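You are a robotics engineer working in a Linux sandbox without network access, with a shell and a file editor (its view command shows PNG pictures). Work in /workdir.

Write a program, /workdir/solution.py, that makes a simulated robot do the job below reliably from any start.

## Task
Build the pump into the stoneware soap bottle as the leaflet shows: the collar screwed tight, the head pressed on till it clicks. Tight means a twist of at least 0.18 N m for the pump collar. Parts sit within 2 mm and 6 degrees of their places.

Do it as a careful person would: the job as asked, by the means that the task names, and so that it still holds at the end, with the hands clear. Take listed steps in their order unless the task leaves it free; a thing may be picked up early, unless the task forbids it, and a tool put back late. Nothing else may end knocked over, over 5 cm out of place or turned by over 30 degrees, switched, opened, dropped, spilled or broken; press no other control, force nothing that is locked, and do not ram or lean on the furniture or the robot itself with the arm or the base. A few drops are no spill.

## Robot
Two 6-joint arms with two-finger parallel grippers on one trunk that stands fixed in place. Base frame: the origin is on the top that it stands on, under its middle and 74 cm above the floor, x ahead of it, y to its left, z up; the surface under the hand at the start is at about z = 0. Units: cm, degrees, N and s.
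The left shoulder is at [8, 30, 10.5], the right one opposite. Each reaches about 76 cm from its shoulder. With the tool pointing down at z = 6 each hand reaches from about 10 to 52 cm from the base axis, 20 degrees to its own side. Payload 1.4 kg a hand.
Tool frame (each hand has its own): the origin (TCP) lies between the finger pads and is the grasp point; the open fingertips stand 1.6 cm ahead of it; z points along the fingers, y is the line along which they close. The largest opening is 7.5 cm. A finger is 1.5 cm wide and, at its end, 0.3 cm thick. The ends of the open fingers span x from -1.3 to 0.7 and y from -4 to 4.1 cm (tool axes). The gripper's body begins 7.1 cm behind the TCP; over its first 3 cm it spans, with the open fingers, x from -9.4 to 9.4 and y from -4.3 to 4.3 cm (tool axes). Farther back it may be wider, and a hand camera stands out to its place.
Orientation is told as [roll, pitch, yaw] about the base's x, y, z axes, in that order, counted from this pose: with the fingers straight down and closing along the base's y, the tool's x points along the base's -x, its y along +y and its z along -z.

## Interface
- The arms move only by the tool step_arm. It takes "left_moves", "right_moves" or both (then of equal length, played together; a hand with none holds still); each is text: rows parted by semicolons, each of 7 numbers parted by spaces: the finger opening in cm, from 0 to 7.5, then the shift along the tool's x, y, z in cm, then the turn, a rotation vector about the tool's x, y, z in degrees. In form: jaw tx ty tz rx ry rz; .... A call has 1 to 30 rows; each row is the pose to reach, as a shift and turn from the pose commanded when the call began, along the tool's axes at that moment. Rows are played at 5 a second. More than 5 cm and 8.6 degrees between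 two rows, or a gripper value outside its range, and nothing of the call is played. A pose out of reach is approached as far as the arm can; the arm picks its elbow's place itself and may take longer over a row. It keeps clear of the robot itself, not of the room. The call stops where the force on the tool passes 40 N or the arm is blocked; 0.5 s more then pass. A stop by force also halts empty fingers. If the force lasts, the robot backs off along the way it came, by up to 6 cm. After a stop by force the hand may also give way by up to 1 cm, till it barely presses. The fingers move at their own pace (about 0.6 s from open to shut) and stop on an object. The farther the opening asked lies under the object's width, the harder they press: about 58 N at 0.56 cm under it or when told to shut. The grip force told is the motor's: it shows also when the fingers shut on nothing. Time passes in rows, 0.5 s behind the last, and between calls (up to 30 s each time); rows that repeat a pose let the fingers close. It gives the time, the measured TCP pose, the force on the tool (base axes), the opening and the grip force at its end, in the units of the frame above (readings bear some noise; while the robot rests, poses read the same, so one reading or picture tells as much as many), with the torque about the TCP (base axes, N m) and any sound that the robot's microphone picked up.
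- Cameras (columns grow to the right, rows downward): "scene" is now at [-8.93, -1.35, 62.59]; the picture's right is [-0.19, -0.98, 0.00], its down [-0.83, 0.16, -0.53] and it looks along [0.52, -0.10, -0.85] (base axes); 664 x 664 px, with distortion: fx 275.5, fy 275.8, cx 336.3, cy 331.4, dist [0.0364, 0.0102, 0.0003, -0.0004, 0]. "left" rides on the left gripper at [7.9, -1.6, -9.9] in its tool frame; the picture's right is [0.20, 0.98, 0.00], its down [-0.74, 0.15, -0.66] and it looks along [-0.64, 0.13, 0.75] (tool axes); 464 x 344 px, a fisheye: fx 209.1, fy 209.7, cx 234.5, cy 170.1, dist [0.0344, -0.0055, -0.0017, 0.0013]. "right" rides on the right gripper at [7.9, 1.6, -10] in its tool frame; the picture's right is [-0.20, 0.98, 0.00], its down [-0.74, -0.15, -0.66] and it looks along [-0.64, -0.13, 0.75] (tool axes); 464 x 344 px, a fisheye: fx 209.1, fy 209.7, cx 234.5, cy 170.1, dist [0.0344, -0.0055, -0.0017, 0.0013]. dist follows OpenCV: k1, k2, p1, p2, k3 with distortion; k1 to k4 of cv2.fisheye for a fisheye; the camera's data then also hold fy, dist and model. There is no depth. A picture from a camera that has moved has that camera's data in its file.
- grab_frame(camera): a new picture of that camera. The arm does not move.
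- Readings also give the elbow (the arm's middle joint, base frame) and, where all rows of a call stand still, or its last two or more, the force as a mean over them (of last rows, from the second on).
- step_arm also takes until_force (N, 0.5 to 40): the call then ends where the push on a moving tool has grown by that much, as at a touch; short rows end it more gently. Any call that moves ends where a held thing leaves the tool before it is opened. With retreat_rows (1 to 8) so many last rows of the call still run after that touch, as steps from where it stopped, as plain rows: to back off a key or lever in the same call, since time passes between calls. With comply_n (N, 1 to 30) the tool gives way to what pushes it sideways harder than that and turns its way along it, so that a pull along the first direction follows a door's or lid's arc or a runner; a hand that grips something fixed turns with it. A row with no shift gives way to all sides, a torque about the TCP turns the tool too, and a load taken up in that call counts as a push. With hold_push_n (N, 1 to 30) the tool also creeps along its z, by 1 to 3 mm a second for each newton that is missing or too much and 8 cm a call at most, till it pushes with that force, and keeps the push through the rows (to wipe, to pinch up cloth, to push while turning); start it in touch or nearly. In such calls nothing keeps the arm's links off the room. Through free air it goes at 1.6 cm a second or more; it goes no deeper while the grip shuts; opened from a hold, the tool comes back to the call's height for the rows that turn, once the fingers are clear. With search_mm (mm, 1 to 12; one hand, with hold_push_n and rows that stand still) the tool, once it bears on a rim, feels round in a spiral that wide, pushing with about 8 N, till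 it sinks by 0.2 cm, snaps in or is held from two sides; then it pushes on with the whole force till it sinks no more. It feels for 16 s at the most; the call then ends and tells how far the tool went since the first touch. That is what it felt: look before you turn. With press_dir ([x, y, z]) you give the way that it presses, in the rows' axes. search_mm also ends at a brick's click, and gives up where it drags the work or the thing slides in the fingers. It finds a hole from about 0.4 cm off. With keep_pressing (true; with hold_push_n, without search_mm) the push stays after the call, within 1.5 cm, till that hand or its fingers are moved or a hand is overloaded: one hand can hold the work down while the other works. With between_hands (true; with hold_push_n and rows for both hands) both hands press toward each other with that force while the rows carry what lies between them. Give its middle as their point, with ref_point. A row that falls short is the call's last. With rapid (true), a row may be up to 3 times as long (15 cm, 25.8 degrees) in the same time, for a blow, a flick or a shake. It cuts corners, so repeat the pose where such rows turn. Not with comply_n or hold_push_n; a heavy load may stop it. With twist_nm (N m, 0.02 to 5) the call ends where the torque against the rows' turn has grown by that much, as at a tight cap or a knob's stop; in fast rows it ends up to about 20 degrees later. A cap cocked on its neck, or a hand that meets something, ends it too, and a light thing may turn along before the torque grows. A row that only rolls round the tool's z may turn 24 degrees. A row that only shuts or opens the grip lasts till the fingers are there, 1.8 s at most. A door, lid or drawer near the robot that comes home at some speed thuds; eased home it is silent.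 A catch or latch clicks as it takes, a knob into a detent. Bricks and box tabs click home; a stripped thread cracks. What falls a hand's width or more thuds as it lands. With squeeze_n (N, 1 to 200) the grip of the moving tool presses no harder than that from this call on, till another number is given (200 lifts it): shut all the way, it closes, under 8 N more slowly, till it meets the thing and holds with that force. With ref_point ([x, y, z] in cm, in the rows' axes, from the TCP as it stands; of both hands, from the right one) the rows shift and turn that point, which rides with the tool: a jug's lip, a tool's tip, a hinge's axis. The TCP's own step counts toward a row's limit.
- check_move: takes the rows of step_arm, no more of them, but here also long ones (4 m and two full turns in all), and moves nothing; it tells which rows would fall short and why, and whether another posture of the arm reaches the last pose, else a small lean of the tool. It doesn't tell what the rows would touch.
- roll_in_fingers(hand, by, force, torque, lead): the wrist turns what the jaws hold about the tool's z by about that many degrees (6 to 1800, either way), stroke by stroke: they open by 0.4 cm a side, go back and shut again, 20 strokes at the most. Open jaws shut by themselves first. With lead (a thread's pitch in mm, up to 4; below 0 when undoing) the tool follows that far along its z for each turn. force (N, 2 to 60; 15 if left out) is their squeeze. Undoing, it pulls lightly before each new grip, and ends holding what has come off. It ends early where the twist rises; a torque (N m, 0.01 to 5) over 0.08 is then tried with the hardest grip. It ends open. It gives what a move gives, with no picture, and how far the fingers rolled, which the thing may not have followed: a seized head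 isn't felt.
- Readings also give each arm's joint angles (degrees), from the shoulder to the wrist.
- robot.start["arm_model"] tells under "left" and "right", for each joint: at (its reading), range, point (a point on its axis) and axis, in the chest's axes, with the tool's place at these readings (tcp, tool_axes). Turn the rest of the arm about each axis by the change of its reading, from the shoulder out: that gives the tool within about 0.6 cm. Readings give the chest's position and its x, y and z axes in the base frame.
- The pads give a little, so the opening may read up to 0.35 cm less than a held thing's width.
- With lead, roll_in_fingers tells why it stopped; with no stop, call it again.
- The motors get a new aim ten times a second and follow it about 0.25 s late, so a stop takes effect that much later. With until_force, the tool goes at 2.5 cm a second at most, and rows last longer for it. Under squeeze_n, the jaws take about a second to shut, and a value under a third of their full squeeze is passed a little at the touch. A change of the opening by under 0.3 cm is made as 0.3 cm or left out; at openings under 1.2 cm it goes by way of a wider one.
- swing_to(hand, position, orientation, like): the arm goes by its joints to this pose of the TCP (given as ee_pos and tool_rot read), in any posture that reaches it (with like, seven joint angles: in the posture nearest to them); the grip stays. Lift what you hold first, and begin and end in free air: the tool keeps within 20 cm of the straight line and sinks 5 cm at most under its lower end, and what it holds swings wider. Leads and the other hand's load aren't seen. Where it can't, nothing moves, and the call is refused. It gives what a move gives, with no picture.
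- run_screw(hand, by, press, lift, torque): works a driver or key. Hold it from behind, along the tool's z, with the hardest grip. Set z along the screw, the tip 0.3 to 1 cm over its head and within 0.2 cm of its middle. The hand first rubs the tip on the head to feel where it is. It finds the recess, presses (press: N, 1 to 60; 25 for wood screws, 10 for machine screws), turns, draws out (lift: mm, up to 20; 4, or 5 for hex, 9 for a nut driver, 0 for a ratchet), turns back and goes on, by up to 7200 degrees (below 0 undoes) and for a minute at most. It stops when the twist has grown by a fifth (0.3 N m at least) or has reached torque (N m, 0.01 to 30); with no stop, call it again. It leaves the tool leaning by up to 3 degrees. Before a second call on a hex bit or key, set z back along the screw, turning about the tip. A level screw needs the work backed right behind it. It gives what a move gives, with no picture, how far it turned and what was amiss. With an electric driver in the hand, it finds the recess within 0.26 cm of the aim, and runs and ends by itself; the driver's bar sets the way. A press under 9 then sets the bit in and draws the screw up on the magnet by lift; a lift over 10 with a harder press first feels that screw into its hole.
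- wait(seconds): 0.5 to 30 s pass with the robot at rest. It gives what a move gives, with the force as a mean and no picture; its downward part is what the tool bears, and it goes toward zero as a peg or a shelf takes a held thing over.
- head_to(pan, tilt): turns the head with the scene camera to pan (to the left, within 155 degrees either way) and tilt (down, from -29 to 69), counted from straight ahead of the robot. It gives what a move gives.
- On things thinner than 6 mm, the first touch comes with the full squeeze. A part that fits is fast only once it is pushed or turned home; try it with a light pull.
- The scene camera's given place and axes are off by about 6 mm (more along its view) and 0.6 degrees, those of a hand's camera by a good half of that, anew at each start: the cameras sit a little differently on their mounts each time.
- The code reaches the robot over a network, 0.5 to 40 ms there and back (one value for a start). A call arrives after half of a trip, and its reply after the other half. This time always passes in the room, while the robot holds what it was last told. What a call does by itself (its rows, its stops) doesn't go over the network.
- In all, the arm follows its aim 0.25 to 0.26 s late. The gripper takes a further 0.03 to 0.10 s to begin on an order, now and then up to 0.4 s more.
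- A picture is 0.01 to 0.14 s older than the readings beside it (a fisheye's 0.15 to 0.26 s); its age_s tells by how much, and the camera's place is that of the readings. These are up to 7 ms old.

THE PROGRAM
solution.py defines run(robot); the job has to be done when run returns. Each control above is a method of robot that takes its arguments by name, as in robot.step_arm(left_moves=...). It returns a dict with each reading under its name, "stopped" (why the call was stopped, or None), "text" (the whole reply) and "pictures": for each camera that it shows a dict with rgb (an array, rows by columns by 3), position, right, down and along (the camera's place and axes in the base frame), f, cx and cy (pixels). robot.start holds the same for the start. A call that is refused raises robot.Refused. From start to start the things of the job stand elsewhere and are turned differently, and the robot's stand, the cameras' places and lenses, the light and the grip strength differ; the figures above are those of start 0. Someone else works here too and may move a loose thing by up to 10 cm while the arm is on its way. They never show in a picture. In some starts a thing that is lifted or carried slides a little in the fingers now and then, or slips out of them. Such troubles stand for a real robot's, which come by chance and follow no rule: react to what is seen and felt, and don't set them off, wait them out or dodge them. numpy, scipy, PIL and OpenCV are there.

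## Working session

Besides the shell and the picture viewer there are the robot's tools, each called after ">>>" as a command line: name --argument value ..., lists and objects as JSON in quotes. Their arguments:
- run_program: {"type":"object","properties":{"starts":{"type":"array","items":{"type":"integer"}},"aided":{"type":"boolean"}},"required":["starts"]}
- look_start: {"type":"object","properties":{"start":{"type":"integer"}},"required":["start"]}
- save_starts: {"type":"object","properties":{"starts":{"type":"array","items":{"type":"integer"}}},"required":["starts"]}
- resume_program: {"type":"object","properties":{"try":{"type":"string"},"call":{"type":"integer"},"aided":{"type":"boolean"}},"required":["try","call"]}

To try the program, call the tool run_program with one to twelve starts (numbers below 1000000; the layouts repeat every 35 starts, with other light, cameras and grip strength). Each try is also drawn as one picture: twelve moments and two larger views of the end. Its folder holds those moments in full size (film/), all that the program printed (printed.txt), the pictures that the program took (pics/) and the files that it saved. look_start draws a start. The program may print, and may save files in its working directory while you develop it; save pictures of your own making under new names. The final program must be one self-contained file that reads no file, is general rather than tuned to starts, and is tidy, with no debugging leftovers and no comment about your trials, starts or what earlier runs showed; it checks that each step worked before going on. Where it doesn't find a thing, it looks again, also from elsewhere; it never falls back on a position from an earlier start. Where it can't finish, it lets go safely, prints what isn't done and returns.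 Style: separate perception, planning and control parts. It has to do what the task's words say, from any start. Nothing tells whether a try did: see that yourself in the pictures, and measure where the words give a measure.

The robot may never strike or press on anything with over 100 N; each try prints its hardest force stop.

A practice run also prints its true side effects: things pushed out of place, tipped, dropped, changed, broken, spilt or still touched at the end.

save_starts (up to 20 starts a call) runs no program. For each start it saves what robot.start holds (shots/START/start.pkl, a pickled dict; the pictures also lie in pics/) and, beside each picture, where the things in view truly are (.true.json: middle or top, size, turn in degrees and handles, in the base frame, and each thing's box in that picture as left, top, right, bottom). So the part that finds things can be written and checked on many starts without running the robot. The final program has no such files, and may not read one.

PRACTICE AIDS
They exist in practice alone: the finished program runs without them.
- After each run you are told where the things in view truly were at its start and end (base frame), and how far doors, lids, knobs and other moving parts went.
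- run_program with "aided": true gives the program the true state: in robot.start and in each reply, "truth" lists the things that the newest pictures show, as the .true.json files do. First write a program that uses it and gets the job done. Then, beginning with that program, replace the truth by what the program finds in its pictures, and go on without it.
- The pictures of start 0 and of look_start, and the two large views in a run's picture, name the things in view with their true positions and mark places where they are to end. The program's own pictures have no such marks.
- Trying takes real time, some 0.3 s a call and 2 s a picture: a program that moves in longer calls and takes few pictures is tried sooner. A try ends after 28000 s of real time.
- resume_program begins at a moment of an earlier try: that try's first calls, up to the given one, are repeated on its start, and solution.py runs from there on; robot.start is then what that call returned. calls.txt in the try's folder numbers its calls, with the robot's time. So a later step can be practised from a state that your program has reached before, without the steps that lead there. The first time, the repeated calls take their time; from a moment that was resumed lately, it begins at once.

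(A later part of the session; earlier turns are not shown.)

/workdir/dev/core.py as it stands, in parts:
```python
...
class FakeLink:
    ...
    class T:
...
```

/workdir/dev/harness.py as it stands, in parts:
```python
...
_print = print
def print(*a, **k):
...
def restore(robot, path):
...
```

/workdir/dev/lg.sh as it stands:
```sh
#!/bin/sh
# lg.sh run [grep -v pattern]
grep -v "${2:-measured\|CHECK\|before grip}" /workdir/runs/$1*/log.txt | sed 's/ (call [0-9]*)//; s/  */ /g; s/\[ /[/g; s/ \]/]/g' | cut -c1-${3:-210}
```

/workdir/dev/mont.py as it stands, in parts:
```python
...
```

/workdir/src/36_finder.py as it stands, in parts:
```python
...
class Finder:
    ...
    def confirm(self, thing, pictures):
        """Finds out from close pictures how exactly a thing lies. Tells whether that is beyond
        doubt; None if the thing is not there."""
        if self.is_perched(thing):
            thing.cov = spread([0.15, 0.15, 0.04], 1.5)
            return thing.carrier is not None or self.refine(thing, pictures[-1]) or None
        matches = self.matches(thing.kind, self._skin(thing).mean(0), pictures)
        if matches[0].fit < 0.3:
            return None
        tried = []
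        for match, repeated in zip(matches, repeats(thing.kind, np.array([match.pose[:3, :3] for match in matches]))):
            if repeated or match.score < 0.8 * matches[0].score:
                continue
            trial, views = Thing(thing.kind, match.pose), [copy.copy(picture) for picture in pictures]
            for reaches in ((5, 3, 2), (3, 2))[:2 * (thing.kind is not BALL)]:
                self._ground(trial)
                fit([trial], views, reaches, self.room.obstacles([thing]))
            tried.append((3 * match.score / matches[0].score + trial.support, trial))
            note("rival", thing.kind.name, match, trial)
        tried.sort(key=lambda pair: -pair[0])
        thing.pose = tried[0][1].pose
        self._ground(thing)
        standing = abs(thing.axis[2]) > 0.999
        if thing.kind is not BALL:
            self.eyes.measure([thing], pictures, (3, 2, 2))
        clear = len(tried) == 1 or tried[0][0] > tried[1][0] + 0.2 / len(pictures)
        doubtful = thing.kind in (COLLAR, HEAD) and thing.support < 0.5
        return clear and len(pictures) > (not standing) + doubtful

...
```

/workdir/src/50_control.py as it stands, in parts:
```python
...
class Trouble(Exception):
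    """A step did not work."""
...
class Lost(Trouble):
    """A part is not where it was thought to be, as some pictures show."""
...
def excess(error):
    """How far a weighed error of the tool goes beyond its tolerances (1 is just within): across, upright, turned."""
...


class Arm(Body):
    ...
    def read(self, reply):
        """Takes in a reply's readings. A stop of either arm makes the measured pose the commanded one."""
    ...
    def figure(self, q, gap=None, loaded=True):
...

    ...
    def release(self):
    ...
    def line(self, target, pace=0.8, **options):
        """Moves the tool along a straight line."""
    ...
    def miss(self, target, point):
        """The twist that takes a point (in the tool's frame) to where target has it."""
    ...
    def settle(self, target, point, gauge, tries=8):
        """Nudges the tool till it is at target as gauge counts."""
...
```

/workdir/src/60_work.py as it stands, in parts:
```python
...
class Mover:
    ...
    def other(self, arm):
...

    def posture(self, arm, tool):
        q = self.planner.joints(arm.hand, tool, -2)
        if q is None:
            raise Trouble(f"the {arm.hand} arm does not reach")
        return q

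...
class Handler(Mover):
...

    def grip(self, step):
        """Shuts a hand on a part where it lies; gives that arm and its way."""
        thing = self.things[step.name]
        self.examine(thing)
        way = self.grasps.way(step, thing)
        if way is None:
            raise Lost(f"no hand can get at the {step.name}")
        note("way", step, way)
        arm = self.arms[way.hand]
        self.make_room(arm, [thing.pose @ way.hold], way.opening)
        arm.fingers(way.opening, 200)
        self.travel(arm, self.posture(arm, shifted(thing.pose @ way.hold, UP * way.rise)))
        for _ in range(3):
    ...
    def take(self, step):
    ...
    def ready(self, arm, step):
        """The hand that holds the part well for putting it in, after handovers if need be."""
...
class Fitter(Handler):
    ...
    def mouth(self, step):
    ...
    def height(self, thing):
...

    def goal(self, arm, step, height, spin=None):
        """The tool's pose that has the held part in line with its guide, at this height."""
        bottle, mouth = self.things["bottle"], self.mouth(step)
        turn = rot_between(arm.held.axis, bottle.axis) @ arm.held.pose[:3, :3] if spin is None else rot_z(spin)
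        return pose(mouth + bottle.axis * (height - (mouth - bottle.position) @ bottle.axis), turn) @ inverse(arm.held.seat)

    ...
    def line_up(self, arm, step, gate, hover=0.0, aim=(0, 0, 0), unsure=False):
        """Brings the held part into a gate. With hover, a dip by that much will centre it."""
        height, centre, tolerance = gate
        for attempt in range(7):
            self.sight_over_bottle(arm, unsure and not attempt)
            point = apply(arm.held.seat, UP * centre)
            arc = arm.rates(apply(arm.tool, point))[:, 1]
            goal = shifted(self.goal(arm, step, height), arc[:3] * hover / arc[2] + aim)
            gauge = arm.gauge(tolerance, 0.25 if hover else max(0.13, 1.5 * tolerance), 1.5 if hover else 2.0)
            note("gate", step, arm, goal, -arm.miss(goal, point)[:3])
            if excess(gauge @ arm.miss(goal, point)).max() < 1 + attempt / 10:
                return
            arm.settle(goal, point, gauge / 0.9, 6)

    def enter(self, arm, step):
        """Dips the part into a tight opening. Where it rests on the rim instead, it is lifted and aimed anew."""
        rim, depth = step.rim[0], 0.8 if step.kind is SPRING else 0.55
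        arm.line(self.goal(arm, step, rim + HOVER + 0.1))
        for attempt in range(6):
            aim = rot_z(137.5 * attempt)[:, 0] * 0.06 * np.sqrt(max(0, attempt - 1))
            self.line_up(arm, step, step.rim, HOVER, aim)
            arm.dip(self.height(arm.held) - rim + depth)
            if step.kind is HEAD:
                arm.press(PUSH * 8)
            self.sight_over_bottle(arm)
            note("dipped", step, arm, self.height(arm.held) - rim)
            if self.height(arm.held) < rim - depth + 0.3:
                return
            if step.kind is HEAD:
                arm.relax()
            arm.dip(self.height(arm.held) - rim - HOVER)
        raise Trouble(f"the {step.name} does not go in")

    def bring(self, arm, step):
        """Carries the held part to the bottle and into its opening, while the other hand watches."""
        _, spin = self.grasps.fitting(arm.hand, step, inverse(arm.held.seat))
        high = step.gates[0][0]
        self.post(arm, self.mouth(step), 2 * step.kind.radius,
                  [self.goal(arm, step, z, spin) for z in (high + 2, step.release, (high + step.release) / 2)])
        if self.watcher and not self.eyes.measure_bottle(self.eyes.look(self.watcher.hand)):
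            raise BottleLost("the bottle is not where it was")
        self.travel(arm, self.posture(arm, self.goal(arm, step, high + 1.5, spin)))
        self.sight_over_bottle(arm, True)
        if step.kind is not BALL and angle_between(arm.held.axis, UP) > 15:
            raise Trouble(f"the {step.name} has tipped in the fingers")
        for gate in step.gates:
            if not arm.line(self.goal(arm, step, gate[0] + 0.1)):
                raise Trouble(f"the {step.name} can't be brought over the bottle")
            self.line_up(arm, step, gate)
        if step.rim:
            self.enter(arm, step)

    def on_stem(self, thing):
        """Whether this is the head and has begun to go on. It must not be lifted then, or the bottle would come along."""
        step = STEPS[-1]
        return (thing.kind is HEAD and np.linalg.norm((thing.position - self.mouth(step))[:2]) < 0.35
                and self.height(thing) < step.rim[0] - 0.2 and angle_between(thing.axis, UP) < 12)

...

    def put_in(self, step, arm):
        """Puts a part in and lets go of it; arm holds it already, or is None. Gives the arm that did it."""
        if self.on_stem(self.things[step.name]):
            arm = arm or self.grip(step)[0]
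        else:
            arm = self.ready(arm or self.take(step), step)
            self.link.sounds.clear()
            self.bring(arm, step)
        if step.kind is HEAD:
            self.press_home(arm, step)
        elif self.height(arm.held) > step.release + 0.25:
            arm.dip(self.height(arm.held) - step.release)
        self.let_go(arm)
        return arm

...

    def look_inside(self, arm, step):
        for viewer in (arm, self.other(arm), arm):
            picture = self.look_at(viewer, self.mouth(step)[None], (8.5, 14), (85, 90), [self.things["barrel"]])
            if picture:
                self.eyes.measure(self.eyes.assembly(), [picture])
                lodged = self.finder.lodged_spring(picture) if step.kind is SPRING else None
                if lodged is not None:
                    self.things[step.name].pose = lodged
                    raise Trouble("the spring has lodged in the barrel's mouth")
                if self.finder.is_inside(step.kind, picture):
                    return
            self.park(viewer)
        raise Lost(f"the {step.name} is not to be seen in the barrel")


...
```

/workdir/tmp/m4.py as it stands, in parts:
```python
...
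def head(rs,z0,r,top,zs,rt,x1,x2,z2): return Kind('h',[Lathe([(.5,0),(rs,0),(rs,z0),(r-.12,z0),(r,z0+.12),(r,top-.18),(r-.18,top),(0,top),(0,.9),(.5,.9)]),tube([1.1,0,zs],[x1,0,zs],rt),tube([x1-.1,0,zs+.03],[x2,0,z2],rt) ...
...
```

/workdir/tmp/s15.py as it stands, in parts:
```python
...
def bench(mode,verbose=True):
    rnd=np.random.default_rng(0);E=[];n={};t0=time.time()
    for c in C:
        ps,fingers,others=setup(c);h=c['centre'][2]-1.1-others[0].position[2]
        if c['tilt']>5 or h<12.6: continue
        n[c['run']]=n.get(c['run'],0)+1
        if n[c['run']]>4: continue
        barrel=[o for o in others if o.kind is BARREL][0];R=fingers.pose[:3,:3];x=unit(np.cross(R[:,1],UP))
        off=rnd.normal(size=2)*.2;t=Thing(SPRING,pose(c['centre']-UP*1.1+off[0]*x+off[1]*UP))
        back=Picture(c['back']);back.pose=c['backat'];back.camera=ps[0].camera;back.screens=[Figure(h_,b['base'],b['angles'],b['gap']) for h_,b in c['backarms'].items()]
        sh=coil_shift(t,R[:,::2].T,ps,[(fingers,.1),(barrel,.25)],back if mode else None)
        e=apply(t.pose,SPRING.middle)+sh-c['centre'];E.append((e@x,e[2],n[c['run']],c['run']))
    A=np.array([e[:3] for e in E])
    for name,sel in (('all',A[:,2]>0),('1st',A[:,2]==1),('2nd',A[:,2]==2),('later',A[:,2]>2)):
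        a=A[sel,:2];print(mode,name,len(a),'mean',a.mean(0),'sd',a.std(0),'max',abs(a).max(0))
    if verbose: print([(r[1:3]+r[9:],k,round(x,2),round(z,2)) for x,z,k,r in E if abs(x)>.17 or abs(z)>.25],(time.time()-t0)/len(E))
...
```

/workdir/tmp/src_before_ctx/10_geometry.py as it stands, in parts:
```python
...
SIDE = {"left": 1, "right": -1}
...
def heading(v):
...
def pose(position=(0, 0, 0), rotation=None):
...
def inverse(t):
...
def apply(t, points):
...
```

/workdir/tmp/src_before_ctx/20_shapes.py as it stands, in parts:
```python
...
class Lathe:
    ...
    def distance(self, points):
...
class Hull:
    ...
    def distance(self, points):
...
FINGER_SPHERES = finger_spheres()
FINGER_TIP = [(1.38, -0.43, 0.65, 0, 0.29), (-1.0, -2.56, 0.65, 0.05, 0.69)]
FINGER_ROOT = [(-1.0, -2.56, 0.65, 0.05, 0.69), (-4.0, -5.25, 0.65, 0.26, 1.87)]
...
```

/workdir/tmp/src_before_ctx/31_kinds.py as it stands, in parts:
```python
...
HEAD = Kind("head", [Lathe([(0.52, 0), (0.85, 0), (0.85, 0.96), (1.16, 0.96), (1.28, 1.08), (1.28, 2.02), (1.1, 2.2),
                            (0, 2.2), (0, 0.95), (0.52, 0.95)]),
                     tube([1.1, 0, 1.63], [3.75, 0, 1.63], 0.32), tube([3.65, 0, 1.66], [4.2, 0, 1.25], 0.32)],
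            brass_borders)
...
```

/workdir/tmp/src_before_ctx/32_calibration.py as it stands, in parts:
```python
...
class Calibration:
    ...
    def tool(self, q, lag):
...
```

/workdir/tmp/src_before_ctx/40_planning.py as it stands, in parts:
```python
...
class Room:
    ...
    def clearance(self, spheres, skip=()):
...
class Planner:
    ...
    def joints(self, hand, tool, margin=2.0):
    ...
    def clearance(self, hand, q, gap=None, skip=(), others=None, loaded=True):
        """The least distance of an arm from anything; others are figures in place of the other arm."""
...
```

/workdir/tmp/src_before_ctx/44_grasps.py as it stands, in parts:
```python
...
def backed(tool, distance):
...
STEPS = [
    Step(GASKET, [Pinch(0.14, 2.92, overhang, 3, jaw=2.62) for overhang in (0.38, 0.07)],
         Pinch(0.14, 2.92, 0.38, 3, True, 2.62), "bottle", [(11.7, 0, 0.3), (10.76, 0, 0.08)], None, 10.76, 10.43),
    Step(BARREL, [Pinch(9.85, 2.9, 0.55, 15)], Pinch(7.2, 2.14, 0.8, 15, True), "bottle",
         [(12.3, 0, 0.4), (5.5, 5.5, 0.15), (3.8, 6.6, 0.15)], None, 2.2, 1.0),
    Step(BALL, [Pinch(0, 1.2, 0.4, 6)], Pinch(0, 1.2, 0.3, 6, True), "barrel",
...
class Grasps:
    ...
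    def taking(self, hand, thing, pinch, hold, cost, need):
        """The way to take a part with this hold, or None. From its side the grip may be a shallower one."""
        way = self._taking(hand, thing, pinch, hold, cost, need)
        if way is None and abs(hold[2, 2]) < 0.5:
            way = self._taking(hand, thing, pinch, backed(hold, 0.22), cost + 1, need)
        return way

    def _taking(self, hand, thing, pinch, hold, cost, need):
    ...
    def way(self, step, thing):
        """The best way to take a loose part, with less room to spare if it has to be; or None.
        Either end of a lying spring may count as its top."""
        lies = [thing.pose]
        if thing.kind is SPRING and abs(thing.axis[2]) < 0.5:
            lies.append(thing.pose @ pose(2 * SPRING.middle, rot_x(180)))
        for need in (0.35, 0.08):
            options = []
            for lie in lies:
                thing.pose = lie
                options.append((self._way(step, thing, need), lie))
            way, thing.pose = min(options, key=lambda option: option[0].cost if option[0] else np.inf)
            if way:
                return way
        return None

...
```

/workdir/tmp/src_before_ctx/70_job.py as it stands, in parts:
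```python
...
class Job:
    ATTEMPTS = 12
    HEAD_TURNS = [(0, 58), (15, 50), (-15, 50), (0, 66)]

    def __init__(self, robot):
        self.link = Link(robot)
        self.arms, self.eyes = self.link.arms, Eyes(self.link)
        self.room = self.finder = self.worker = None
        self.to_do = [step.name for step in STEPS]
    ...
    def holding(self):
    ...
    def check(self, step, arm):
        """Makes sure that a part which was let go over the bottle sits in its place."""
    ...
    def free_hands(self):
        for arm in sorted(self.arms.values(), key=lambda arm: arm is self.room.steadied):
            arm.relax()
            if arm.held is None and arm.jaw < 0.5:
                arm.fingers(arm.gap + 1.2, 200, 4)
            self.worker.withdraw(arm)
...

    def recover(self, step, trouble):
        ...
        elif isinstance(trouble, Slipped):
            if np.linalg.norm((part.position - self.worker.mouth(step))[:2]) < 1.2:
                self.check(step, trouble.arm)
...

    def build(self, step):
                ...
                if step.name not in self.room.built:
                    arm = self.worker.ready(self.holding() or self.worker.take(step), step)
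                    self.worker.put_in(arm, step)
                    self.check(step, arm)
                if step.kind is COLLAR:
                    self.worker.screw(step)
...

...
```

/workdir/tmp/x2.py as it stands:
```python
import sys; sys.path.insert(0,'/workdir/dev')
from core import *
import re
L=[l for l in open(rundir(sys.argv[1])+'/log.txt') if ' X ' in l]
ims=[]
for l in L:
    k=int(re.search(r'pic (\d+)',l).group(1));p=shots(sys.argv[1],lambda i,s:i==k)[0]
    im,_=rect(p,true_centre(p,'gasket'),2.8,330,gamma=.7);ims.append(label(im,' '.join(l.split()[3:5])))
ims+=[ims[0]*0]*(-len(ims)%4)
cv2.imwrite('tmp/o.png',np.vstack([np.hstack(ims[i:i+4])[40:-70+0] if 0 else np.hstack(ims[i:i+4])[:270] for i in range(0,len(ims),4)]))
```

```bash
cd /workdir; sh dev/lg.sh 024_start18 "CHECK\|before grip\|fill\|tighten turn\|stroke" 250 | grep -B26 "dipped head \[-2.37" | sed 's/| bottle.*| head/| head/; s/bottle \[.*//' | cut -c1-190; echo; sh dev/lg.sh 024_start16 "CHECK\|before grip\|fill\|tighten turn\|stroke\|gate\|END" 150 | grep -B8 -A34 "996s. SAYS no hand" | cut -c1-130; cat tmp/v1.py
```

```text
[542 856s] gate head off [4.06 3.04 0.35] turn [6.57 -8.81 0.] gap 2.5 TRUE head origin [4.8 4.3 16.] tilt 12 yaw 150.0 
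[550 866s] measured #80 pics [210, 211] | head 0.61/224 t11.2 err [0.08 0.14 0.01] T13
[550 866s] gate head off [4.07 3.13 0.45] turn [6.82 -8.93 0.] gap 2.5 TRUE head origin [4.7 4.3 16.1] tilt 13 yaw 150.0 
[558 874s] measured #81 pics [212, 213] | head 0.65/224 t11.1 err [0.04 0.14 0.08] T12
[558 874s] gate head off [4.04 3.11 0.43] turn [6.61 -8.9 0.] gap 2.5 TRUE head origin [4.7 4.3 16.] tilt 12 yaw 150.0 
[566 886s] measured #82 pics [214, 215] | head 0.65/222 t11.7 err [0.04 0.11 0.03] T13
[566 886s] gate head off [4.13 3.23 0.66] turn [7.17 -9.31 0.] gap 2.5 TRUE head origin [4.8 4.4 16.3] tilt 13 yaw 151.0 
[574 893s] measured #83 pics [216, 217] | head 0.61/225 t10.9 err [0.02 0.06 0.08] T12
[574 893s] gate head off [3.91 3.05 0.43] turn [6.56 -8.74 0.] gap 2.5 TRUE head origin [4.6 4.3 16.] tilt 12 yaw 151.0 
[582 903s] measured #84 pics [218, 219] | head 0.65/225 t11.6 err [0.03 0.08 -0.03] T13
[582 903s] gate head off [4.05 3.16 0.71] turn [6.96 -9.36 0.] gap 2.5 TRUE head origin [4.7 4.4 16.4] tilt 13 yaw 151.0 
[591 915s] measured #85 pics [220, 221] | head 0.64/227 t7.4 err [0.02 0.09 0.04] T8
[591 915s] gate head off [2.73 2.16 0.26] turn [4.62 -5.81 0.] gap 2.5 TRUE head origin [3.4 3.4 14.9] tilt 8 yaw 152.0 
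[599 924s] measured #86 pics [222, 223] | head 0.67/227 t6.9 err [-0. 0.11 0.08] T8
[599 924s] gate head off [2.41 1.98 0.21] turn [4.4 -5.29 0.] gap 2.5 TRUE head origin [3.1 3.2 14.8] tilt 8 yaw 152.0 
[607 936s] measured #87 pics [224, 225] | head 0.67/223 t5.9 err [0.05 0.08 -0.] T7
[607 936s] gate head off [2.33 1.75 -0.25] turn [3.54 -4.8 0.] gap 2.5 TRUE head origin [3. 3. 14.4] tilt 7 yaw 152.0 
[615 944s] measured #88 pics [226, 227] | head 0.68/228 t7.5 err [0.08 0.1 -0.02] T9
[615 944s] gate head off [2.89 2.06 0.4] turn [4.48 -6.11 0.] gap 2.5 TRUE head origin [3.5 3.3 15.1] tilt 9 yaw 152.0 
[623 955s] measured #89 pics [228, 229] | head 0.67/224 t7.0 err [0.04 0.11 0.08] T8
[623 955s] gate head off [2.55 1.95 0.31] turn [4.4 -5.49 0.] gap 2.5 TRUE head origin [3.2 3.2 14.9] tilt 8 yaw 152.0 
[631 964s] measured #90 pics [230, 231] | head 0.62/229 t6.1 err [-0.05 0.08 -0.01] T7
[631 964s] gate head off [2.17 1.6 0.15] turn [3.75 -4.88 0.] gap 2.5 TRUE head origin [2.9 2.9 14.8] tilt 7 yaw 152.0 
[639 972s] measured #91 pics [232, 233] | head 0.67/227 t6.0 err [0.04 0.11 -0.04] T7
[639 972s] gate head off [2.12 1.66 0.11] turn [3.84 -4.61 0.] gap 2.5 TRUE head origin [2.8 2.9 14.8] tilt 7 yaw 152.0 
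[649 984s] measured #92 pics [234, 235] | head 0.68/215 t2.3 err [0.04 0.05 0.09] T3
[649 984s] dipped head [-2.37] lag [0.08 0.7 1.29 1.66 -0.18 -0.07] TRUE head origin [3.4 3.4 11.6] tilt 3 yaw 152.0 

[582 935s] measured #83 pics [220, 221] | bottle 0.84/252 t0.1 err [0.06 -0.09 0.03] | piston 0.79/97 t1.1 err [0.08 -0.1 0.02] | 
[622 983s] measured #84 pics [222, 223] | bottle 0.89/255 t0.0 err [0.08 -0.1 0.01] | piston 0.76/72 t1.1 err [0.09 -0.09 -0.02] |
[627 996s] rival head score 6.14 fit 0.78 t3 -> t0 support 0.73
[627 996s] rival head score 5.84 fit 0.69 t83 -> t81 support 0.24
[627 996s] rival head score 5.81 fit 0.69 t73 -> t77 support 0.43
[627 996s] rival head score 5.66 fit 0.76 t26 -> t15 support 0.59
[627 996s] rival head score 5.51 fit 0.66 t125 -> t124 support 0.29
[627 996s] measured #85 pics [226] | head 0.73/129 t0.2 err [0.11 -0.03 -0.01]
[627 996s] SAYS no hand can get at the head
[632 1006s] found head fit 0.38 at [42.23 12.47 1.58] t24 err [0.03 -0.1 -0.22]
[635 1011s] rival head score 5.60 fit 0.69 t28 -> t19 support 0.56
[635 1011s] rival head score 4.65 fit 0.68 t88 -> t97 support 0.46
[635 1011s] measured #86 pics [230] | head 0.55/138 t16.0 err [-0.07 -0.1 0.24]
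[639 1021s] rival head score 10.75 fit 0.77 t2 -> t1 support 0.70
[639 1021s] rival head score 10.03 fit 0.70 t35 -> t27 support 0.49
[639 1021s] rival head score 9.86 fit 0.73 t134 -> t130 support 0.46
[639 1021s] rival head score 9.77 fit 0.68 t95 -> t99 support 0.39
[639 1021s] rival head score 9.06 fit 0.67 t26 -> t28 support 0.49
[639 1021s] measured #87 pics [230, 232] | head 0.69/256 t0.8 err [0.09 0.03 -0.03]
[639 1021s] SAYS no hand can get at the head
[644 1032s] found head fit 0.38 at [43.01 13.42 1.51] t23 err [-0.11 0.19 0.12]
[647 1037s] rival head score 7.06 fit 0.71 t35 -> t31 support 0.42
[647 1037s] rival head score 6.23 fit 0.78 t27 -> t17 support 0.64
[647 1037s] rival head score 6.02 fit 0.68 t34 -> t38 support 0.42
[647 1037s] rival head score 5.69 fit 0.68 t65 -> t59 support 0.25
[647 1037s] rival head score 5.65 fit 0.75 t174 -> t180 support 0.53
[647 1037s] measured #88 pics [236] | head 0.42/133 t30.5 err [-0.29 -0.07 0.9]
[650 1044s] rival head score 10.04 fit 0.75 t6 -> t0 support 0.77
[650 1044s] rival head score 9.88 fit 0.75 t27 -> t27 support 0.55
[650 1044s] rival head score 9.36 fit 0.66 t123 -> t127 support 0.51
[650 1044s] rival head score 8.90 fit 0.69 t37 -> t30 support 0.48
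[650 1044s] rival head score 8.85 fit 0.66 t86 -> t85 support 0.29
[650 1044s] measured #89 pics [236, 238] | head 0.79/212 t0.3 err [0.06 0.03 -0.01]
[650 1044s] SAYS no hand can get at the head
[655 1054s] found head NONE
[668 1084s] found head fit 0.75 at [42.66 12.97 1.46] t22 err [-0.05 0.06 0.13]
[671 1091s] rival head score 6.85 fit 0.79 t16 -> t14 support 0.72
[671 1091s] rival head score 5.95 fit 0.73 t35 -> t32 support 0.45
[671 1091s] rival head score 5.92 fit 0.73 t173 -> t180 support 0.47
[671 1091s] rival head score 5.62 fit 0.69 t69 -> t68 support 0.32
[671 1091s] measured #90 pics [249] | head 0.64/118 t13.6 err [0.17 -0.03 0.2]
[674 1095s] rival head score 12.43 fit 0.78 t6 -> t0 support 0.77
[674 1095s] rival head score 11.63 fit 0.74 t173 -> t180 support 0.38
import sys; sys.path.insert(0,'/workdir/dev')
from core import *
ims=fitview(sys.argv[1],[int(k) for k in sys.argv[3:]],half=float(sys.argv[2]),px=420)
cv2.imwrite('tmp/o.png',mont(ims,4) if 0 else np.vstack([np.hstack((ims+[ims[0]*0]*3)[i:i+4] if len(ims)>2 else ims) for i in range(0,len(ims),4)]))
```

```bash
cd /workdir; sh dev/lg.sh 024_start18 "before grip\|fill\|tighten turn\|stroke\|rival" 250 | grep -A22 "CHECKPOINT head" | sed 's/| bottle.*| head/| head/; s/bottle \[.*//' | cut -c1-170; echo; sh dev/lg.sh 024_start16 "rival\|before grip\|fill\|tighten turn\|stroke\|END" 200 | grep -A16 "1084s. found head" | sed 's/| bottle.*| head/| head/; s/bottle \[.*//' | cut -c1-150; grep CHECKPOINT runs/024_start1[68]/log.txt | grep head; grep -n "JOINT_LOW\b.*=\|JOINT_HIGH.*=" src/10*
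```

```text
[507 792s] CHECKPOINT head 507
[513 806s] measured #73 pics [196] | head 0.64/124 t5.4 err [0.05 0.07 0.02] T6
[516 814s] measured #74 pics [196, 198] | head 0.29/268 t15.9 err [-0.05 0.15 0.57] T6
[516 814s] WAY head cost 0.6 right 0 lean 23 open 3.8600000000000003 cpu 100
[520 822s] measured #75 pics [200] | head 0.23/106 t17.1 err [-0.06 0.14 0.57] T6
[523 828s] gripped head pad off [0.06 -0.03 -0.14] gap 2.5 q [-5. 2. 34. 49. 7. 4.] lag [-0.16 0.38 0.04 -0.34 0.33 -0.14]
[527 836s] measured #76 pics [202] | bottle 0.95/117 t0.1 err [0.06 0.09 -0.] | piston 0.79/31 t0.6 err [0.02 0.1 -0.08] | collar 0.79/120 t0.4 err [0.04 0.12 -0.02]
[531 843s] measured #77 pics [204, 205] | head 0.69/235 t11.8 err [-0.1 0.09 0.] T14
[534 848s] measured #78 pics [206, 207] | head 0.63/220 t11.8 err [0. 0.14 0.05] T13
[534 848s] gate head off [4.41 3.42 0.48] turn [7.28 -9.35 0.] gap 2.5 TRUE head origin [5.1 4.6 16.1] tilt 13 yaw 150.0 
[542 856s] measured #79 pics [208, 209] | head 0.63/225 t11.0 err [-0.04 0.07 0.] T12
[542 856s] gate head off [4.06 3.04 0.35] turn [6.57 -8.81 0.] gap 2.5 TRUE head origin [4.8 4.3 16.] tilt 12 yaw 150.0 
[550 866s] measured #80 pics [210, 211] | head 0.61/224 t11.2 err [0.08 0.14 0.01] T13
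[550 866s] gate head off [4.07 3.13 0.45] turn [6.82 -8.93 0.] gap 2.5 TRUE head origin [4.7 4.3 16.1] tilt 13 yaw 150.0 
[558 874s] measured #81 pics [212, 213] | head 0.65/224 t11.1 err [0.04 0.14 0.08] T12
[558 874s] gate head off [4.04 3.11 0.43] turn [6.61 -8.9 0.] gap 2.5 TRUE head origin [4.7 4.3 16.] tilt 12 yaw 150.0 
[566 886s] measured #82 pics [214, 215] | head 0.65/222 t11.7 err [0.04 0.11 0.03] T13
[566 886s] gate head off [4.13 3.23 0.66] turn [7.17 -9.31 0.] gap 2.5 TRUE head origin [4.8 4.4 16.3] tilt 13 yaw 151.0 
[574 893s] measured #83 pics [216, 217] | head 0.61/225 t10.9 err [0.02 0.06 0.08] T12
[574 893s] gate head off [3.91 3.05 0.43] turn [6.56 -8.74 0.] gap 2.5 TRUE head origin [4.6 4.3 16.] tilt 12 yaw 151.0 
[582 903s] measured #84 pics [218, 219] | head 0.65/225 t11.6 err [0.03 0.08 -0.03] T13
[582 903s] gate head off [4.05 3.16 0.71] turn [6.96 -9.36 0.] gap 2.5 TRUE head origin [4.7 4.4 16.4] tilt 13 yaw 151.0 
[591 915s] measured #85 pics [220, 221] | head 0.64/227 t7.4 err [0.02 0.09 0.04] T8

[668 1084s] found head fit 0.75 at [42.66 12.97 1.46] t22 err [-0.05 0.06 0.13]
[671 1091s] measured #90 pics [249] | head 0.64/118 t13.6 err [0.17 -0.03 0.2]
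[674 1095s] measured #91 pics [249, 251] | head 0.78/221 t0.2 err [0.08 0.01 -0.02]
[674 1095s] SAYS no hand can get at the head
[679 1106s] found head fit 0.35 at [42.48 12.79 1.5] t19 err [0.12 -0.03 -0.26]
[682 1111s] measured #92 pics [255] | head 0.70/125 t12.0 err [0.02 -0.05 0.2]
[685 1116s] measured #93 pics [255, 257] | head 0.63/223 t0.3 err [0.08 0.04 -0.01]
[685 1116s] SAYS no hand can get at the head
[690 1128s] found head NONE
[703 1154s] found head fit 0.71 at [43.06 13.46 1.39] t17 err [0.15 0.19 -0.3]
[706 1161s] measured #94 pics [268] | head 0.78/103 t0.1 err [0.07 0.06 0.]
[709 1166s] measured #95 pics [268, 270] | head 0.68/200 t16.2 err [-0.11 -0.02 0.21]
[709 1166s] WAY head cost 9.4 left 0 lean 15 open 3.8600000000000003 cpu 158
[713 1175s] measured #96 pics [272] | head 0.63/70 t15.2 err [-0.13 -0.02 0.17]
[718 1184s] gripped head pad off [-0.01 0.01 -0.01] gap 2.6 q [-19. 37. -13. 63. -11. -4.] lag [-0.05 0.07 0.15 0.07 -0.27 0.52]
[721 1188s] measured #97 pics [273] | head 0.46/125 t14.1 err [-0.0
[721 1188s] handover 0.61 [25.73 -1.26 14.79]
runs/024_start16/log.txt:[622 983s] CHECKPOINT head 622
runs/024_start18/log.txt:[507 792s] CHECKPOINT head 507
119:JOINT_LOW = np.array([-148.0, -88, -88, -88, -88, -118])
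120:JOINT_HIGH = np.array([148.0, 118, 85, 88, 88, 118])
```

```bash
cd /workdir; cat dev/x2.py; grep -n "def fitview" -A22 dev/core.py; grep -l "state_" tmp/*.py | head; cat > tmp/st.py <<'EOF'
import sys,pickle,glob,os
os.makedirs('/tmp/w',exist_ok=True);os.chdir('/tmp/w')
for f in sorted(glob.glob('/workdir/src/*.py'))+['/workdir/dev/harness.py']: exec(compile(open(f).read(),f,'exec'))
class R: start={}
def load(run,call):
    return restore(R,'/workdir/runs/%s/state_%d.pkl'%(run,call))
def fits(run): return pickle.load(open('/workdir/runs/%s/trace.pkl'%run,'rb'))['fits']
EOF
cat > tmp/d1.py <<'EOF'
exec(open('/workdir/tmp/st.py').read())
job=load('024_start16',622);F=fits('024_start16');W=job.worker;head=W.things['head'];head.pose=F[89]['things'][0][1];step=STEPS[-1]
print(head.pose.round(2));print('in board',apply(inverse(job.room.board.pose),head.position),'spout',job.room.board.pose[:3,:3].T@head.pose[:3,0],'board',job.room.board.pose[:3,3],heading(job.room.board.pose[:3,0]))
G=W.grasps;n={}
for pinch in (step.pinch,step.spare):
  for hand in SIDE:
    for lean in G.LEANS:
        for spin in G.SPINS:
            hold=pinch.hold(spin,lean);tool=head.pose@hold
            if tool[2,2]>-.4: why='dir'
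            elif W.planner.joints(hand,tool,3) is None: why='reach'
            elif not G.fits(hand,HEAD,pinch,hold): why='fits'
            else:
                q=W.planner.joints(hand,tool,3);c=W.planner.clearance(hand,q,pinch.width+.8,[head],others=(),loaded=False)
                why='OK' if G.taking(hand,head,pinch,hold,0,.08) else 'clear'
                if why=='clear': n.setdefault((hand,'cl'),[]).append((round(c,2),lean,spin))
            n[hand,pinch is step.spare,why]=n.get((hand,pinch is step.spare,why),0)+1
for k,v in n.items(): _print(k,sorted(v)[::-1][:6] if isinstance(v,list) else v)
EOF
python3 tmp/d1.py 2>&1 | sed 's/np.float64//g; s/np.int64//g'; python3 tmp/v1.py 024_start16 7 89
```

```text
RESUME = '/workdir/runs/021_start19/state_36.pkl'
def run(robot):
    try:
        job = restore(robot, RESUME); W = job.worker; step = STEPS[0]; Dev.tag = 'x'
        arm = W.take(step); W.sight(arm, True); W.set_down(arm)
        thing = W.things['gasket']
        for lean, squeeze, depth in ((0, 4, 0.3), (15, 4, 0.3), (0, 10, 0.5), (-20, 4, 0.3), (53, 10, 0.3)):
            W.examine(thing)
            pinch = step.pinches[1]
            opts = []
            for hand in SIDE:
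                for spin in range(0, 360, 15):
                    tool = thing.pose @ pinch.hold(spin, lean)
                    s = W.grasps.strain(hand, [tool, shifted(tool, UP * 2.5)], 4.2, [thing], 0.1)
                    if s < np.inf: opts.append((s, hand, spin))
            if not opts: log('no option', lean); continue
            s, hand, spin = min(opts); arm = W.arms[hand]; other = W.other(arm); hold = pinch.hold(spin, lean)
            tool = thing.pose @ hold
            figs = [arm.figure(W.posture(arm, shifted(tool, UP * z)), 4.2) for z in (0, 3)]
            W.park(other)
            arm.fingers(4.2, 200); W.travel(arm, W.posture(arm, shifted(tool, UP * 2.5)))
            spots = W.planner.lookouts(other.hand, thing.position, (11, 18), (15, 35), 1.5, 30, 4000, figs)
            if spots:
                W.travel(other, max(spots, key=lambda sp: abs(unit(sp[1] - thing.position) @ tool[:3, 0]) + .3 * abs(unit(sp[1] - thing.position) @ tool[:3, 1]) - np.linalg.norm(sp[1] - thing.position) / 15)[0])
            W.finder.refine(thing, W.eyes.look(hand)); tool = thing.pose @ hold
            def snap(what):
                W.eyes.look(other.hand); W.eyes.look(hand)
                log('X', lean, what, 'pic', len(Dev.shots) - 2, 'gap', arm.gap, 'corners z', apply(arm.tool, PAD_CORNERS)[:, 2] - BOARD_TOP, 'F', arm.force, 'lag', arm.lag, Dev.truth['neck gasket']['centre'], Dev.truth['neck gasket']['tilt'], Dev.truth['neck gasket']['size'])
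            arm.line(shifted(tool, UP * 0.35)); arm.settle(tool, PAD, W.GRIP_GAUGE); snap('settled')
            arm.dip(depth); snap('dipped'); arm.relax()
            arm.fingers(0, squeeze, 8); snap('shut')
            arm.line(shifted(arm.tool, UP * 0.5)); snap('lifted')
            arm.dip(0.4); arm.fingers(4.2, 200, 4); arm.line(shifted(arm.tool, UP * 4))
    except Exception:
        log(traceback.format_exc()); _print(traceback.format_exc()[-700:])
    finally: dump()
79:def fitview(run,ks,half=3.2,px=380,at=None):
80-    F=pickle.load(open(rundir(run)+'/trace.pkl','rb'))['fits'];out=[]
81-    for k in ks:
82-        f=F[k];P={p.index:p for p in shots(run,lambda i,s:i in [j for j,_ in f['pictures']])}
83-        T=[Thing(KINDS[n],t,c) for n,t,c in f['things']]
84-        for j,at_ in f['pictures']:
85-            p=P[j];p.pose=at_;b=[t for t in T if t.kind is BOTTLE]
86-            c=apply(b[0].pose,[0,0,float(os.environ.get("Z",11.2))]) if b else apply(T[0].pose,T[0].kind.middle)
87-            im,to=rect(p,c,half,px,gamma=.8)
88-            for t,col in zip(T,[(0,0,255),(0,255,0),(255,0,255),(255,255,0)]):
89-                X,N=t.outline(p,[o for o in T if o is not t and o.kind.opaque])
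90-                if len(X):dots(im,to(X),1,col,12)
91-            out.append(label(im,'#%d %s %.0fcm'%(k,p.camera,np.linalg.norm(p.eye-c))))
92-    return out
93-
94-def find_edges(p,kind,X,N,reach):
95-    class T:
96-        def outline(s,a,b): return X,N
97-        def carriers(s): return []
98-    t=T();t.kind=kind
99-    return Edges(t,p,reach).nearest(0,reach)
100-def edge_rates(picture, points, normals, origin):
101-    scale = picture.focal[0] / np.linalg.norm(points - picture.eye, axis=1, keepdims=True)
[[ 0.46  0.89 -0.   43.16]
 [-0.89  0.46  0.01 13.12]
 [ 0.01 -0.    1.    1.18]
 [ 0.    0.    0.    1.  ]]
in board [ 9.36 14.04  1.18] spout [ 0.49 -0.87  0.01] board [33.33 -0.6  -0.  ] -1.9313703873537316
('left', False, 'dir') 384
('left', False, 'reach') 216
('left', 'cl') [((-0.18), (-7.5), (30)), ((-0.21), (15.0), (45)), ((-0.25), (0.0), (30)), ((-0.33), (22.5), (45)), ((-0.41), (7.5), (30)), ((-0.47), (-7.5), (15))]
('left', False, 'clear') 93
('left', False, 'fits') 99
('right', False, 'dir') 384
('right', 'cl') [((-0.71), (-37.5), (0)), ((-0.73), (60.0), (180)), ((-0.81), (45.0), (165)), ((-0.83), (37.5), (165)), ((-0.86), (60.0), (165)), ((-0.86), (52.5), (165))]
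('right', False, 'clear') 24
('right', False, 'reach') 359
('right', False, 'fits') 25
('left', True, 'reach') 31
('left', True, 'fits') 17
('left', True, 'dir') 744
('right', True, 'fits') 12
('right', True, 'reach') 36
('right', True, 'dir') 744
```

View /workdir/tmp/o.png

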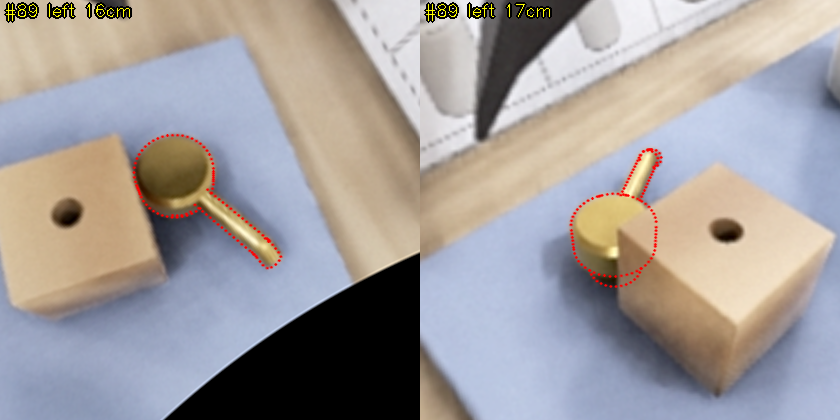

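```bash
cd /workdir; python3 - <<'EOF'
import sys; sys.path.insert(0,'tmp'); from ed import sub
sub('44_grasps.py','''        """The way to take a part with this hold, or None. From its side the grip may be a shallower one."""
        way = self._taking(hand, thing, pinch, hold, cost, need)
        if way is None and abs(hold[2, 2]) < 0.5:
            way = self._taking(hand, thing, pinch, backed(hold, 0.22), cost + 1, need)
        return way
''','''        """The way to take a part with this hold, or None. For lack of room a grip from the part's side
        may be a shallower one, and a grip from its end may be off the middle of the pads."""
        endwise = abs(hold[2, 2])
        shifts = [(0, 0, 0)] + [(0, 0, -0.22)] * int(endwise < 0.5) + [(0.38, 0, 0), (-0.38, 0, 0)] * int(endwise > 0.85 and need < 0.1)
        ways = (self._taking(hand, thing, pinch, hold @ pose(shift), cost + any(shift), need) for shift in shifts)
        return next(filter(None, ways), None)
''')
sub('36_finder.py','len(pictures) > (not standing) + doubtful','len(pictures) > int(not standing) + int(doubtful)')
sub('60_work.py','''    def posture(self, arm, tool):
        q = self.planner.joints(arm.hand, tool, -2)
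''','''    def posture(self, arm, tool, margin=-2):
        q = self.planner.joints(arm.hand, tool, margin)
''')
sub('60_work.py','''            if excess(gauge @ arm.miss(goal, point)).max() < 1 + attempt / 10:
                return
            arm.settle(goal, point, gauge / 0.9, 6)
''','''            if excess(gauge @ arm.miss(goal, point)).max() < 1 + attempt / 10:
                return
            self.posture(arm, goal, 0)
            arm.settle(goal, point, gauge / 0.9, 6)
        if np.linalg.norm(arm.miss(goal, point)[:3]) > 0.3 + tolerance:
            raise Trouble(f"the {step.name} can't be lined up with the bottle")
''')
sub('60_work.py','''        for gate in step.gates:
            if not arm.line(''','''        for height in (high, step.release + 0.7):
            self.posture(arm, self.goal(arm, step, height), 1)
        for gate in step.gates:
            if not arm.line(''')
sub('60_work.py','''            if self.height(arm.held) < rim - depth + 0.3:
                return
''','''            if self.height(arm.held) < rim - depth + 0.3 and self.off_centre(arm.held, step) < 0.5:
                return
''')
sub('60_work.py','''    def goal(self, arm, step, height, spin=None):''','''    def off_centre(self, thing, step):
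        return np.linalg.norm((thing.position - self.mouth(step))[:2])

    def goal(self, arm, step, height, spin=None):''')
sub('60_work.py','''        return (thing.kind is HEAD and np.linalg.norm((thing.position - self.mouth(step))[:2]) < 0.35
''','''        return (thing.kind is HEAD and self.off_centre(thing, step) < 0.35
''')
sub('60_work.py','''    def put_in(self, step, arm):
        """Puts a part in and lets go of it; arm holds it already, or is None. Gives the arm that did it."""
        if self.on_stem(self.things[step.name]):
            arm = arm or self.grip(step)[0]
        else:
            arm = self.ready(arm or self.take(step), step)
            self.link.sounds.clear()
            self.bring(arm, step)
''','''    def put_in(self, step, arm):
        """Puts a part in and lets go of it; arm holds it already, or is None. Gives the arm that did it."""
        if self.on_stem(self.things[step.name]):
            arm, _ = self.grip(step)
        else:
            arm = self.ready(arm or self.take(step), step)
            self.bring(arm, step)
''')
sub('60_work.py','''    def grip(self, step):
        """Shuts a hand on a part where it lies; gives that arm and its way."""
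        thing = self.things[step.name]
''','''    def grip(self, step):
        """Shuts a hand on a part where it lies; gives that arm and its way."""
        thing = self.things[step.name]
        self.link.sounds.clear()
''')
sub('60_work.py','''    def look_inside(self, arm, step):
        for viewer in (arm, self.other(arm), arm):
''','''    def look_inside(self, arm, step):
        if "thud" in self.link.sounds:
            self.link.sounds.clear()
            raise Lost(f"the {step.name} was heard to fall")
        for viewer in (arm, self.other(arm), arm):
''')
sub('70_job.py','''                    arm = self.worker.ready(self.holding() or self.worker.take(step), step)
                    self.worker.put_in(arm, step)
                    self.check(step, arm)
''','''                    self.check(step, self.worker.put_in(step, self.holding()))
''')
sub('70_job.py','''            if arm.held is None and arm.jaw < 0.5:
''','''            if arm.held and self.worker.on_stem(arm.held):
                arm.release()
            if arm.held is None and arm.jaw < 0.5:
''')
sub('70_job.py','if np.linalg.norm((part.position - self.worker.mouth(step))[:2]) < 1.2:','if self.worker.off_centre(part, step) < 1.2:')
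sub('70_job.py','ATTEMPTS = 12','ATTEMPTS = 15')
s=open('src/70_job.py').read().replace('self.let_go','self.released');open('src/70_job.py','w').write(s)
EOF
cat >> tmp/d1.py <<'EOF'
t=time.time();w=G.way(step,head);_print(w and (w.cost,w.hand,w.opening,w.hold.round(2)),time.time()-t)
EOF
python3 tmp/d1.py 2>&1 | sed 's/np.float64//g; s/np.int64//g' | tail -6; sed -n '/    def is_perched/,+2p;/    def confirm/,+6p' src/36_finder.py
```

```text
('left', True, 'fits') 17
('left', True, 'dir') 744
('right', True, 'fits') 12
('right', True, 'reach') 36
('right', True, 'dir') 744
None 2.834491491317749
    def is_perched(self, thing):
        return self._hover(thing.kind, thing.pose) > 0.6

    def confirm(self, thing, pictures):
        """Finds out from close pictures how exactly a thing lies. Tells whether that is beyond
        doubt; None if the thing is not there."""
        if self.is_perched(thing):
            thing.cov = spread([0.15, 0.15, 0.04], 1.5)
            return thing.carrier is not None or self.refine(thing, pictures[-1]) or None
        matches = self.matches(thing.kind, self._skin(thing).mean(0), pictures)
```

```bash
cd /workdir; cat > tmp/d2.py <<'EOF'
exec(open('/workdir/tmp/d1.py').read().split("G=W.grasps")[0]);G=W.grasps;pinch=step.pinch;room=job.room;out=[]
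for hand in SIDE:
  for lean in G.LEANS[abs(G.LEANS)<50]:
    for spin in np.arange(0,360,5):
      for dx in (0,.38,-.38):
        hold=pinch.hold(spin,lean)@pose([dx,0,0]);tool=head.pose@hold;q=W.planner.joints(hand,tool,3)
        if q is None or not G.fits(hand,HEAD,pinch,hold): continue
        S=W.arms[hand].figure(q,pinch.width+.8).spheres
        out.append((round(W.planner.clearance(hand,q,pinch.width+.8,[head],others=(),loaded=False),2),hand,lean,spin,dx,'block',round((room.fixtures[0].distance(S[:,:3])-S[:,3]).min(),2),'leaf',round((-apply(inverse(room.leaflet),S[:,:3])[:,0]-S[:,3]).min(),2)))
for o in sorted(out)[::-1][:14]: _print(o)
_print(FINGER_SPHERES.round(2)[:12],FINGER_TIP,FINGER_ROOT)
EOF
python3 tmp/d2.py 2>&1 | sed 's/np.float64//g; s/np.int64//g'
```

```text
[[ 0.46  0.89 -0.   43.16]
 [-0.89  0.46  0.01 13.12]
 [ 0.01 -0.    1.    1.18]
 [ 0.    0.    0.    1.  ]]
in board [ 9.36 14.04  1.18] spout [ 0.49 -0.87  0.01] board [33.33 -0.6  -0.  ] -1.9313703873537316
((0.03), 'left', (0.0), (30), -0.38, 'block', (0.03), 'leaf', (2.61))
((0.01), 'left', (-7.5), (25), -0.38, 'block', (0.01), 'leaf', (1.59))
((-0.07), 'left', (7.5), (35), -0.38, 'block', (-0.07), 'leaf', (3.54))
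((-0.1), 'left', (-7.5), (20), -0.38, 'block', (-0.1), 'leaf', (2.02))
((-0.12), 'left', (15.0), (40), -0.38, 'block', (-0.12), 'leaf', (4.68))
((-0.12), 'left', (15.0), (35), -0.38, 'block', (-0.12), 'leaf', (4.75))
((-0.12), 'left', (0.0), (115), -0.38, 'block', (-0.12), 'leaf', (3.67))
((-0.13), 'left', (0.0), (25), -0.38, 'block', (-0.13), 'leaf', (2.88))
((-0.14), 'left', (22.5), (40), -0.38, 'block', (-0.14), 'leaf', (5.97))
((-0.14), 'left', (7.5), (30), -0.38, 'block', (-0.14), 'leaf', (3.71))
((-0.15), 'left', (0.0), (35), 0, 'block', (-0.15), 'leaf', (2.71))
((-0.17), 'left', (-7.5), (115), -0.38, 'block', (-0.17), 'leaf', (2.14))
((-0.18), 'left', (-7.5), (30), 0, 'block', (-0.18), 'leaf', (1.5))
((-0.19), 'left', (7.5), (40), 0, 'block', (-0.19), 'leaf', (3.74))
[[-0.55  0.15  1.45  0.15]
 [-0.19  0.15  1.45  0.15]
 [ 0.17  0.15  1.45  0.15]
 [ 0.53  0.15  1.45  0.15]
 [-0.92  0.18  1.05  0.18]
 [-0.45  0.18  1.05  0.18]
 [ 0.03  0.18  1.05  0.18]
 [ 0.5   0.18  1.05  0.18]
 [-1.33  0.22  0.6   0.22]
 [-0.88  0.22  0.6   0.22]
 [-0.44  0.22  0.6   0.22]
 [ 0.01  0.22  0.6   0.22]] [(1.38, -0.43, 0.65, 0, 0.29), (-1.0, -2.56, 0.65, 0.05, 0.69)] [(-1.0, -2.56, 0.65, 0.05, 0.69), (-4.0, -5.25, 0.65, 0.26, 1.87)]
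```

```bash
cd /workdir; python3 - <<'EOF'
import sys; sys.path.insert(0,'tmp'); from ed import sub
sub('44_grasps.py','for need in (0.35, 0.08):','for need in (0.35, 0.08, -0.15):')
EOF
python3 tmp/d1.py 2>&1 | sed 's/np.float64//g; s/np.int64//g' | tail -4; sed -i 's/\[(fingers,.1),(barrel,.25)\]/[fingers,barrel]/; s/back.pose=c\[.backat.\]/back.pose=c["backat"]/' tmp/s15.py; python3 tmp/s15.py | sed 's/np.float64//g' | tail -5; sh dev/build.sh dev/harness.py; python3 -m pyflakes solution.py 2>/dev/null | head
```

```text
((9.499385087454954), 'left', 3.8600000000000003, array([[-0.87, -0.5 ,  0.  ,  0.37],
       [-0.5 ,  0.87,  0.  ,  0.21],
       [ 0.  ,  0.  , -1.  ,  2.6 ],
       [ 0.  ,  0.  ,  0.  ,  1.  ]])) 5.599801778793335
1 all 50 mean [-0.04  0.06] sd [0.09 0.1 ] max [0.25 0.29]
1 1st 21 mean [-0.03  0.07] sd [0.09 0.09] max [0.18 0.28]
1 2nd 21 mean [-0.08  0.04] sd [0.09 0.11] max [0.25 0.29]
1 later 8 mean [0.01 0.06] sd [0.06 0.05] max [0.12 0.13]
[('213', 2, (-0.25), (-0.05)), ('217', 2, (-0.03), (0.26)), ('2333', 1, (-0.0), (0.28)), ('2333', 2, (-0.21), (-0.09)), ('2421', 1, (0.17), (0.09)), ('2423', 1, (-0.18), (0.13)), ('2424', 2, (-0.18), (0.09)), ('2448', 2, (0.14), (0.29))] 0.21558921813964843
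```

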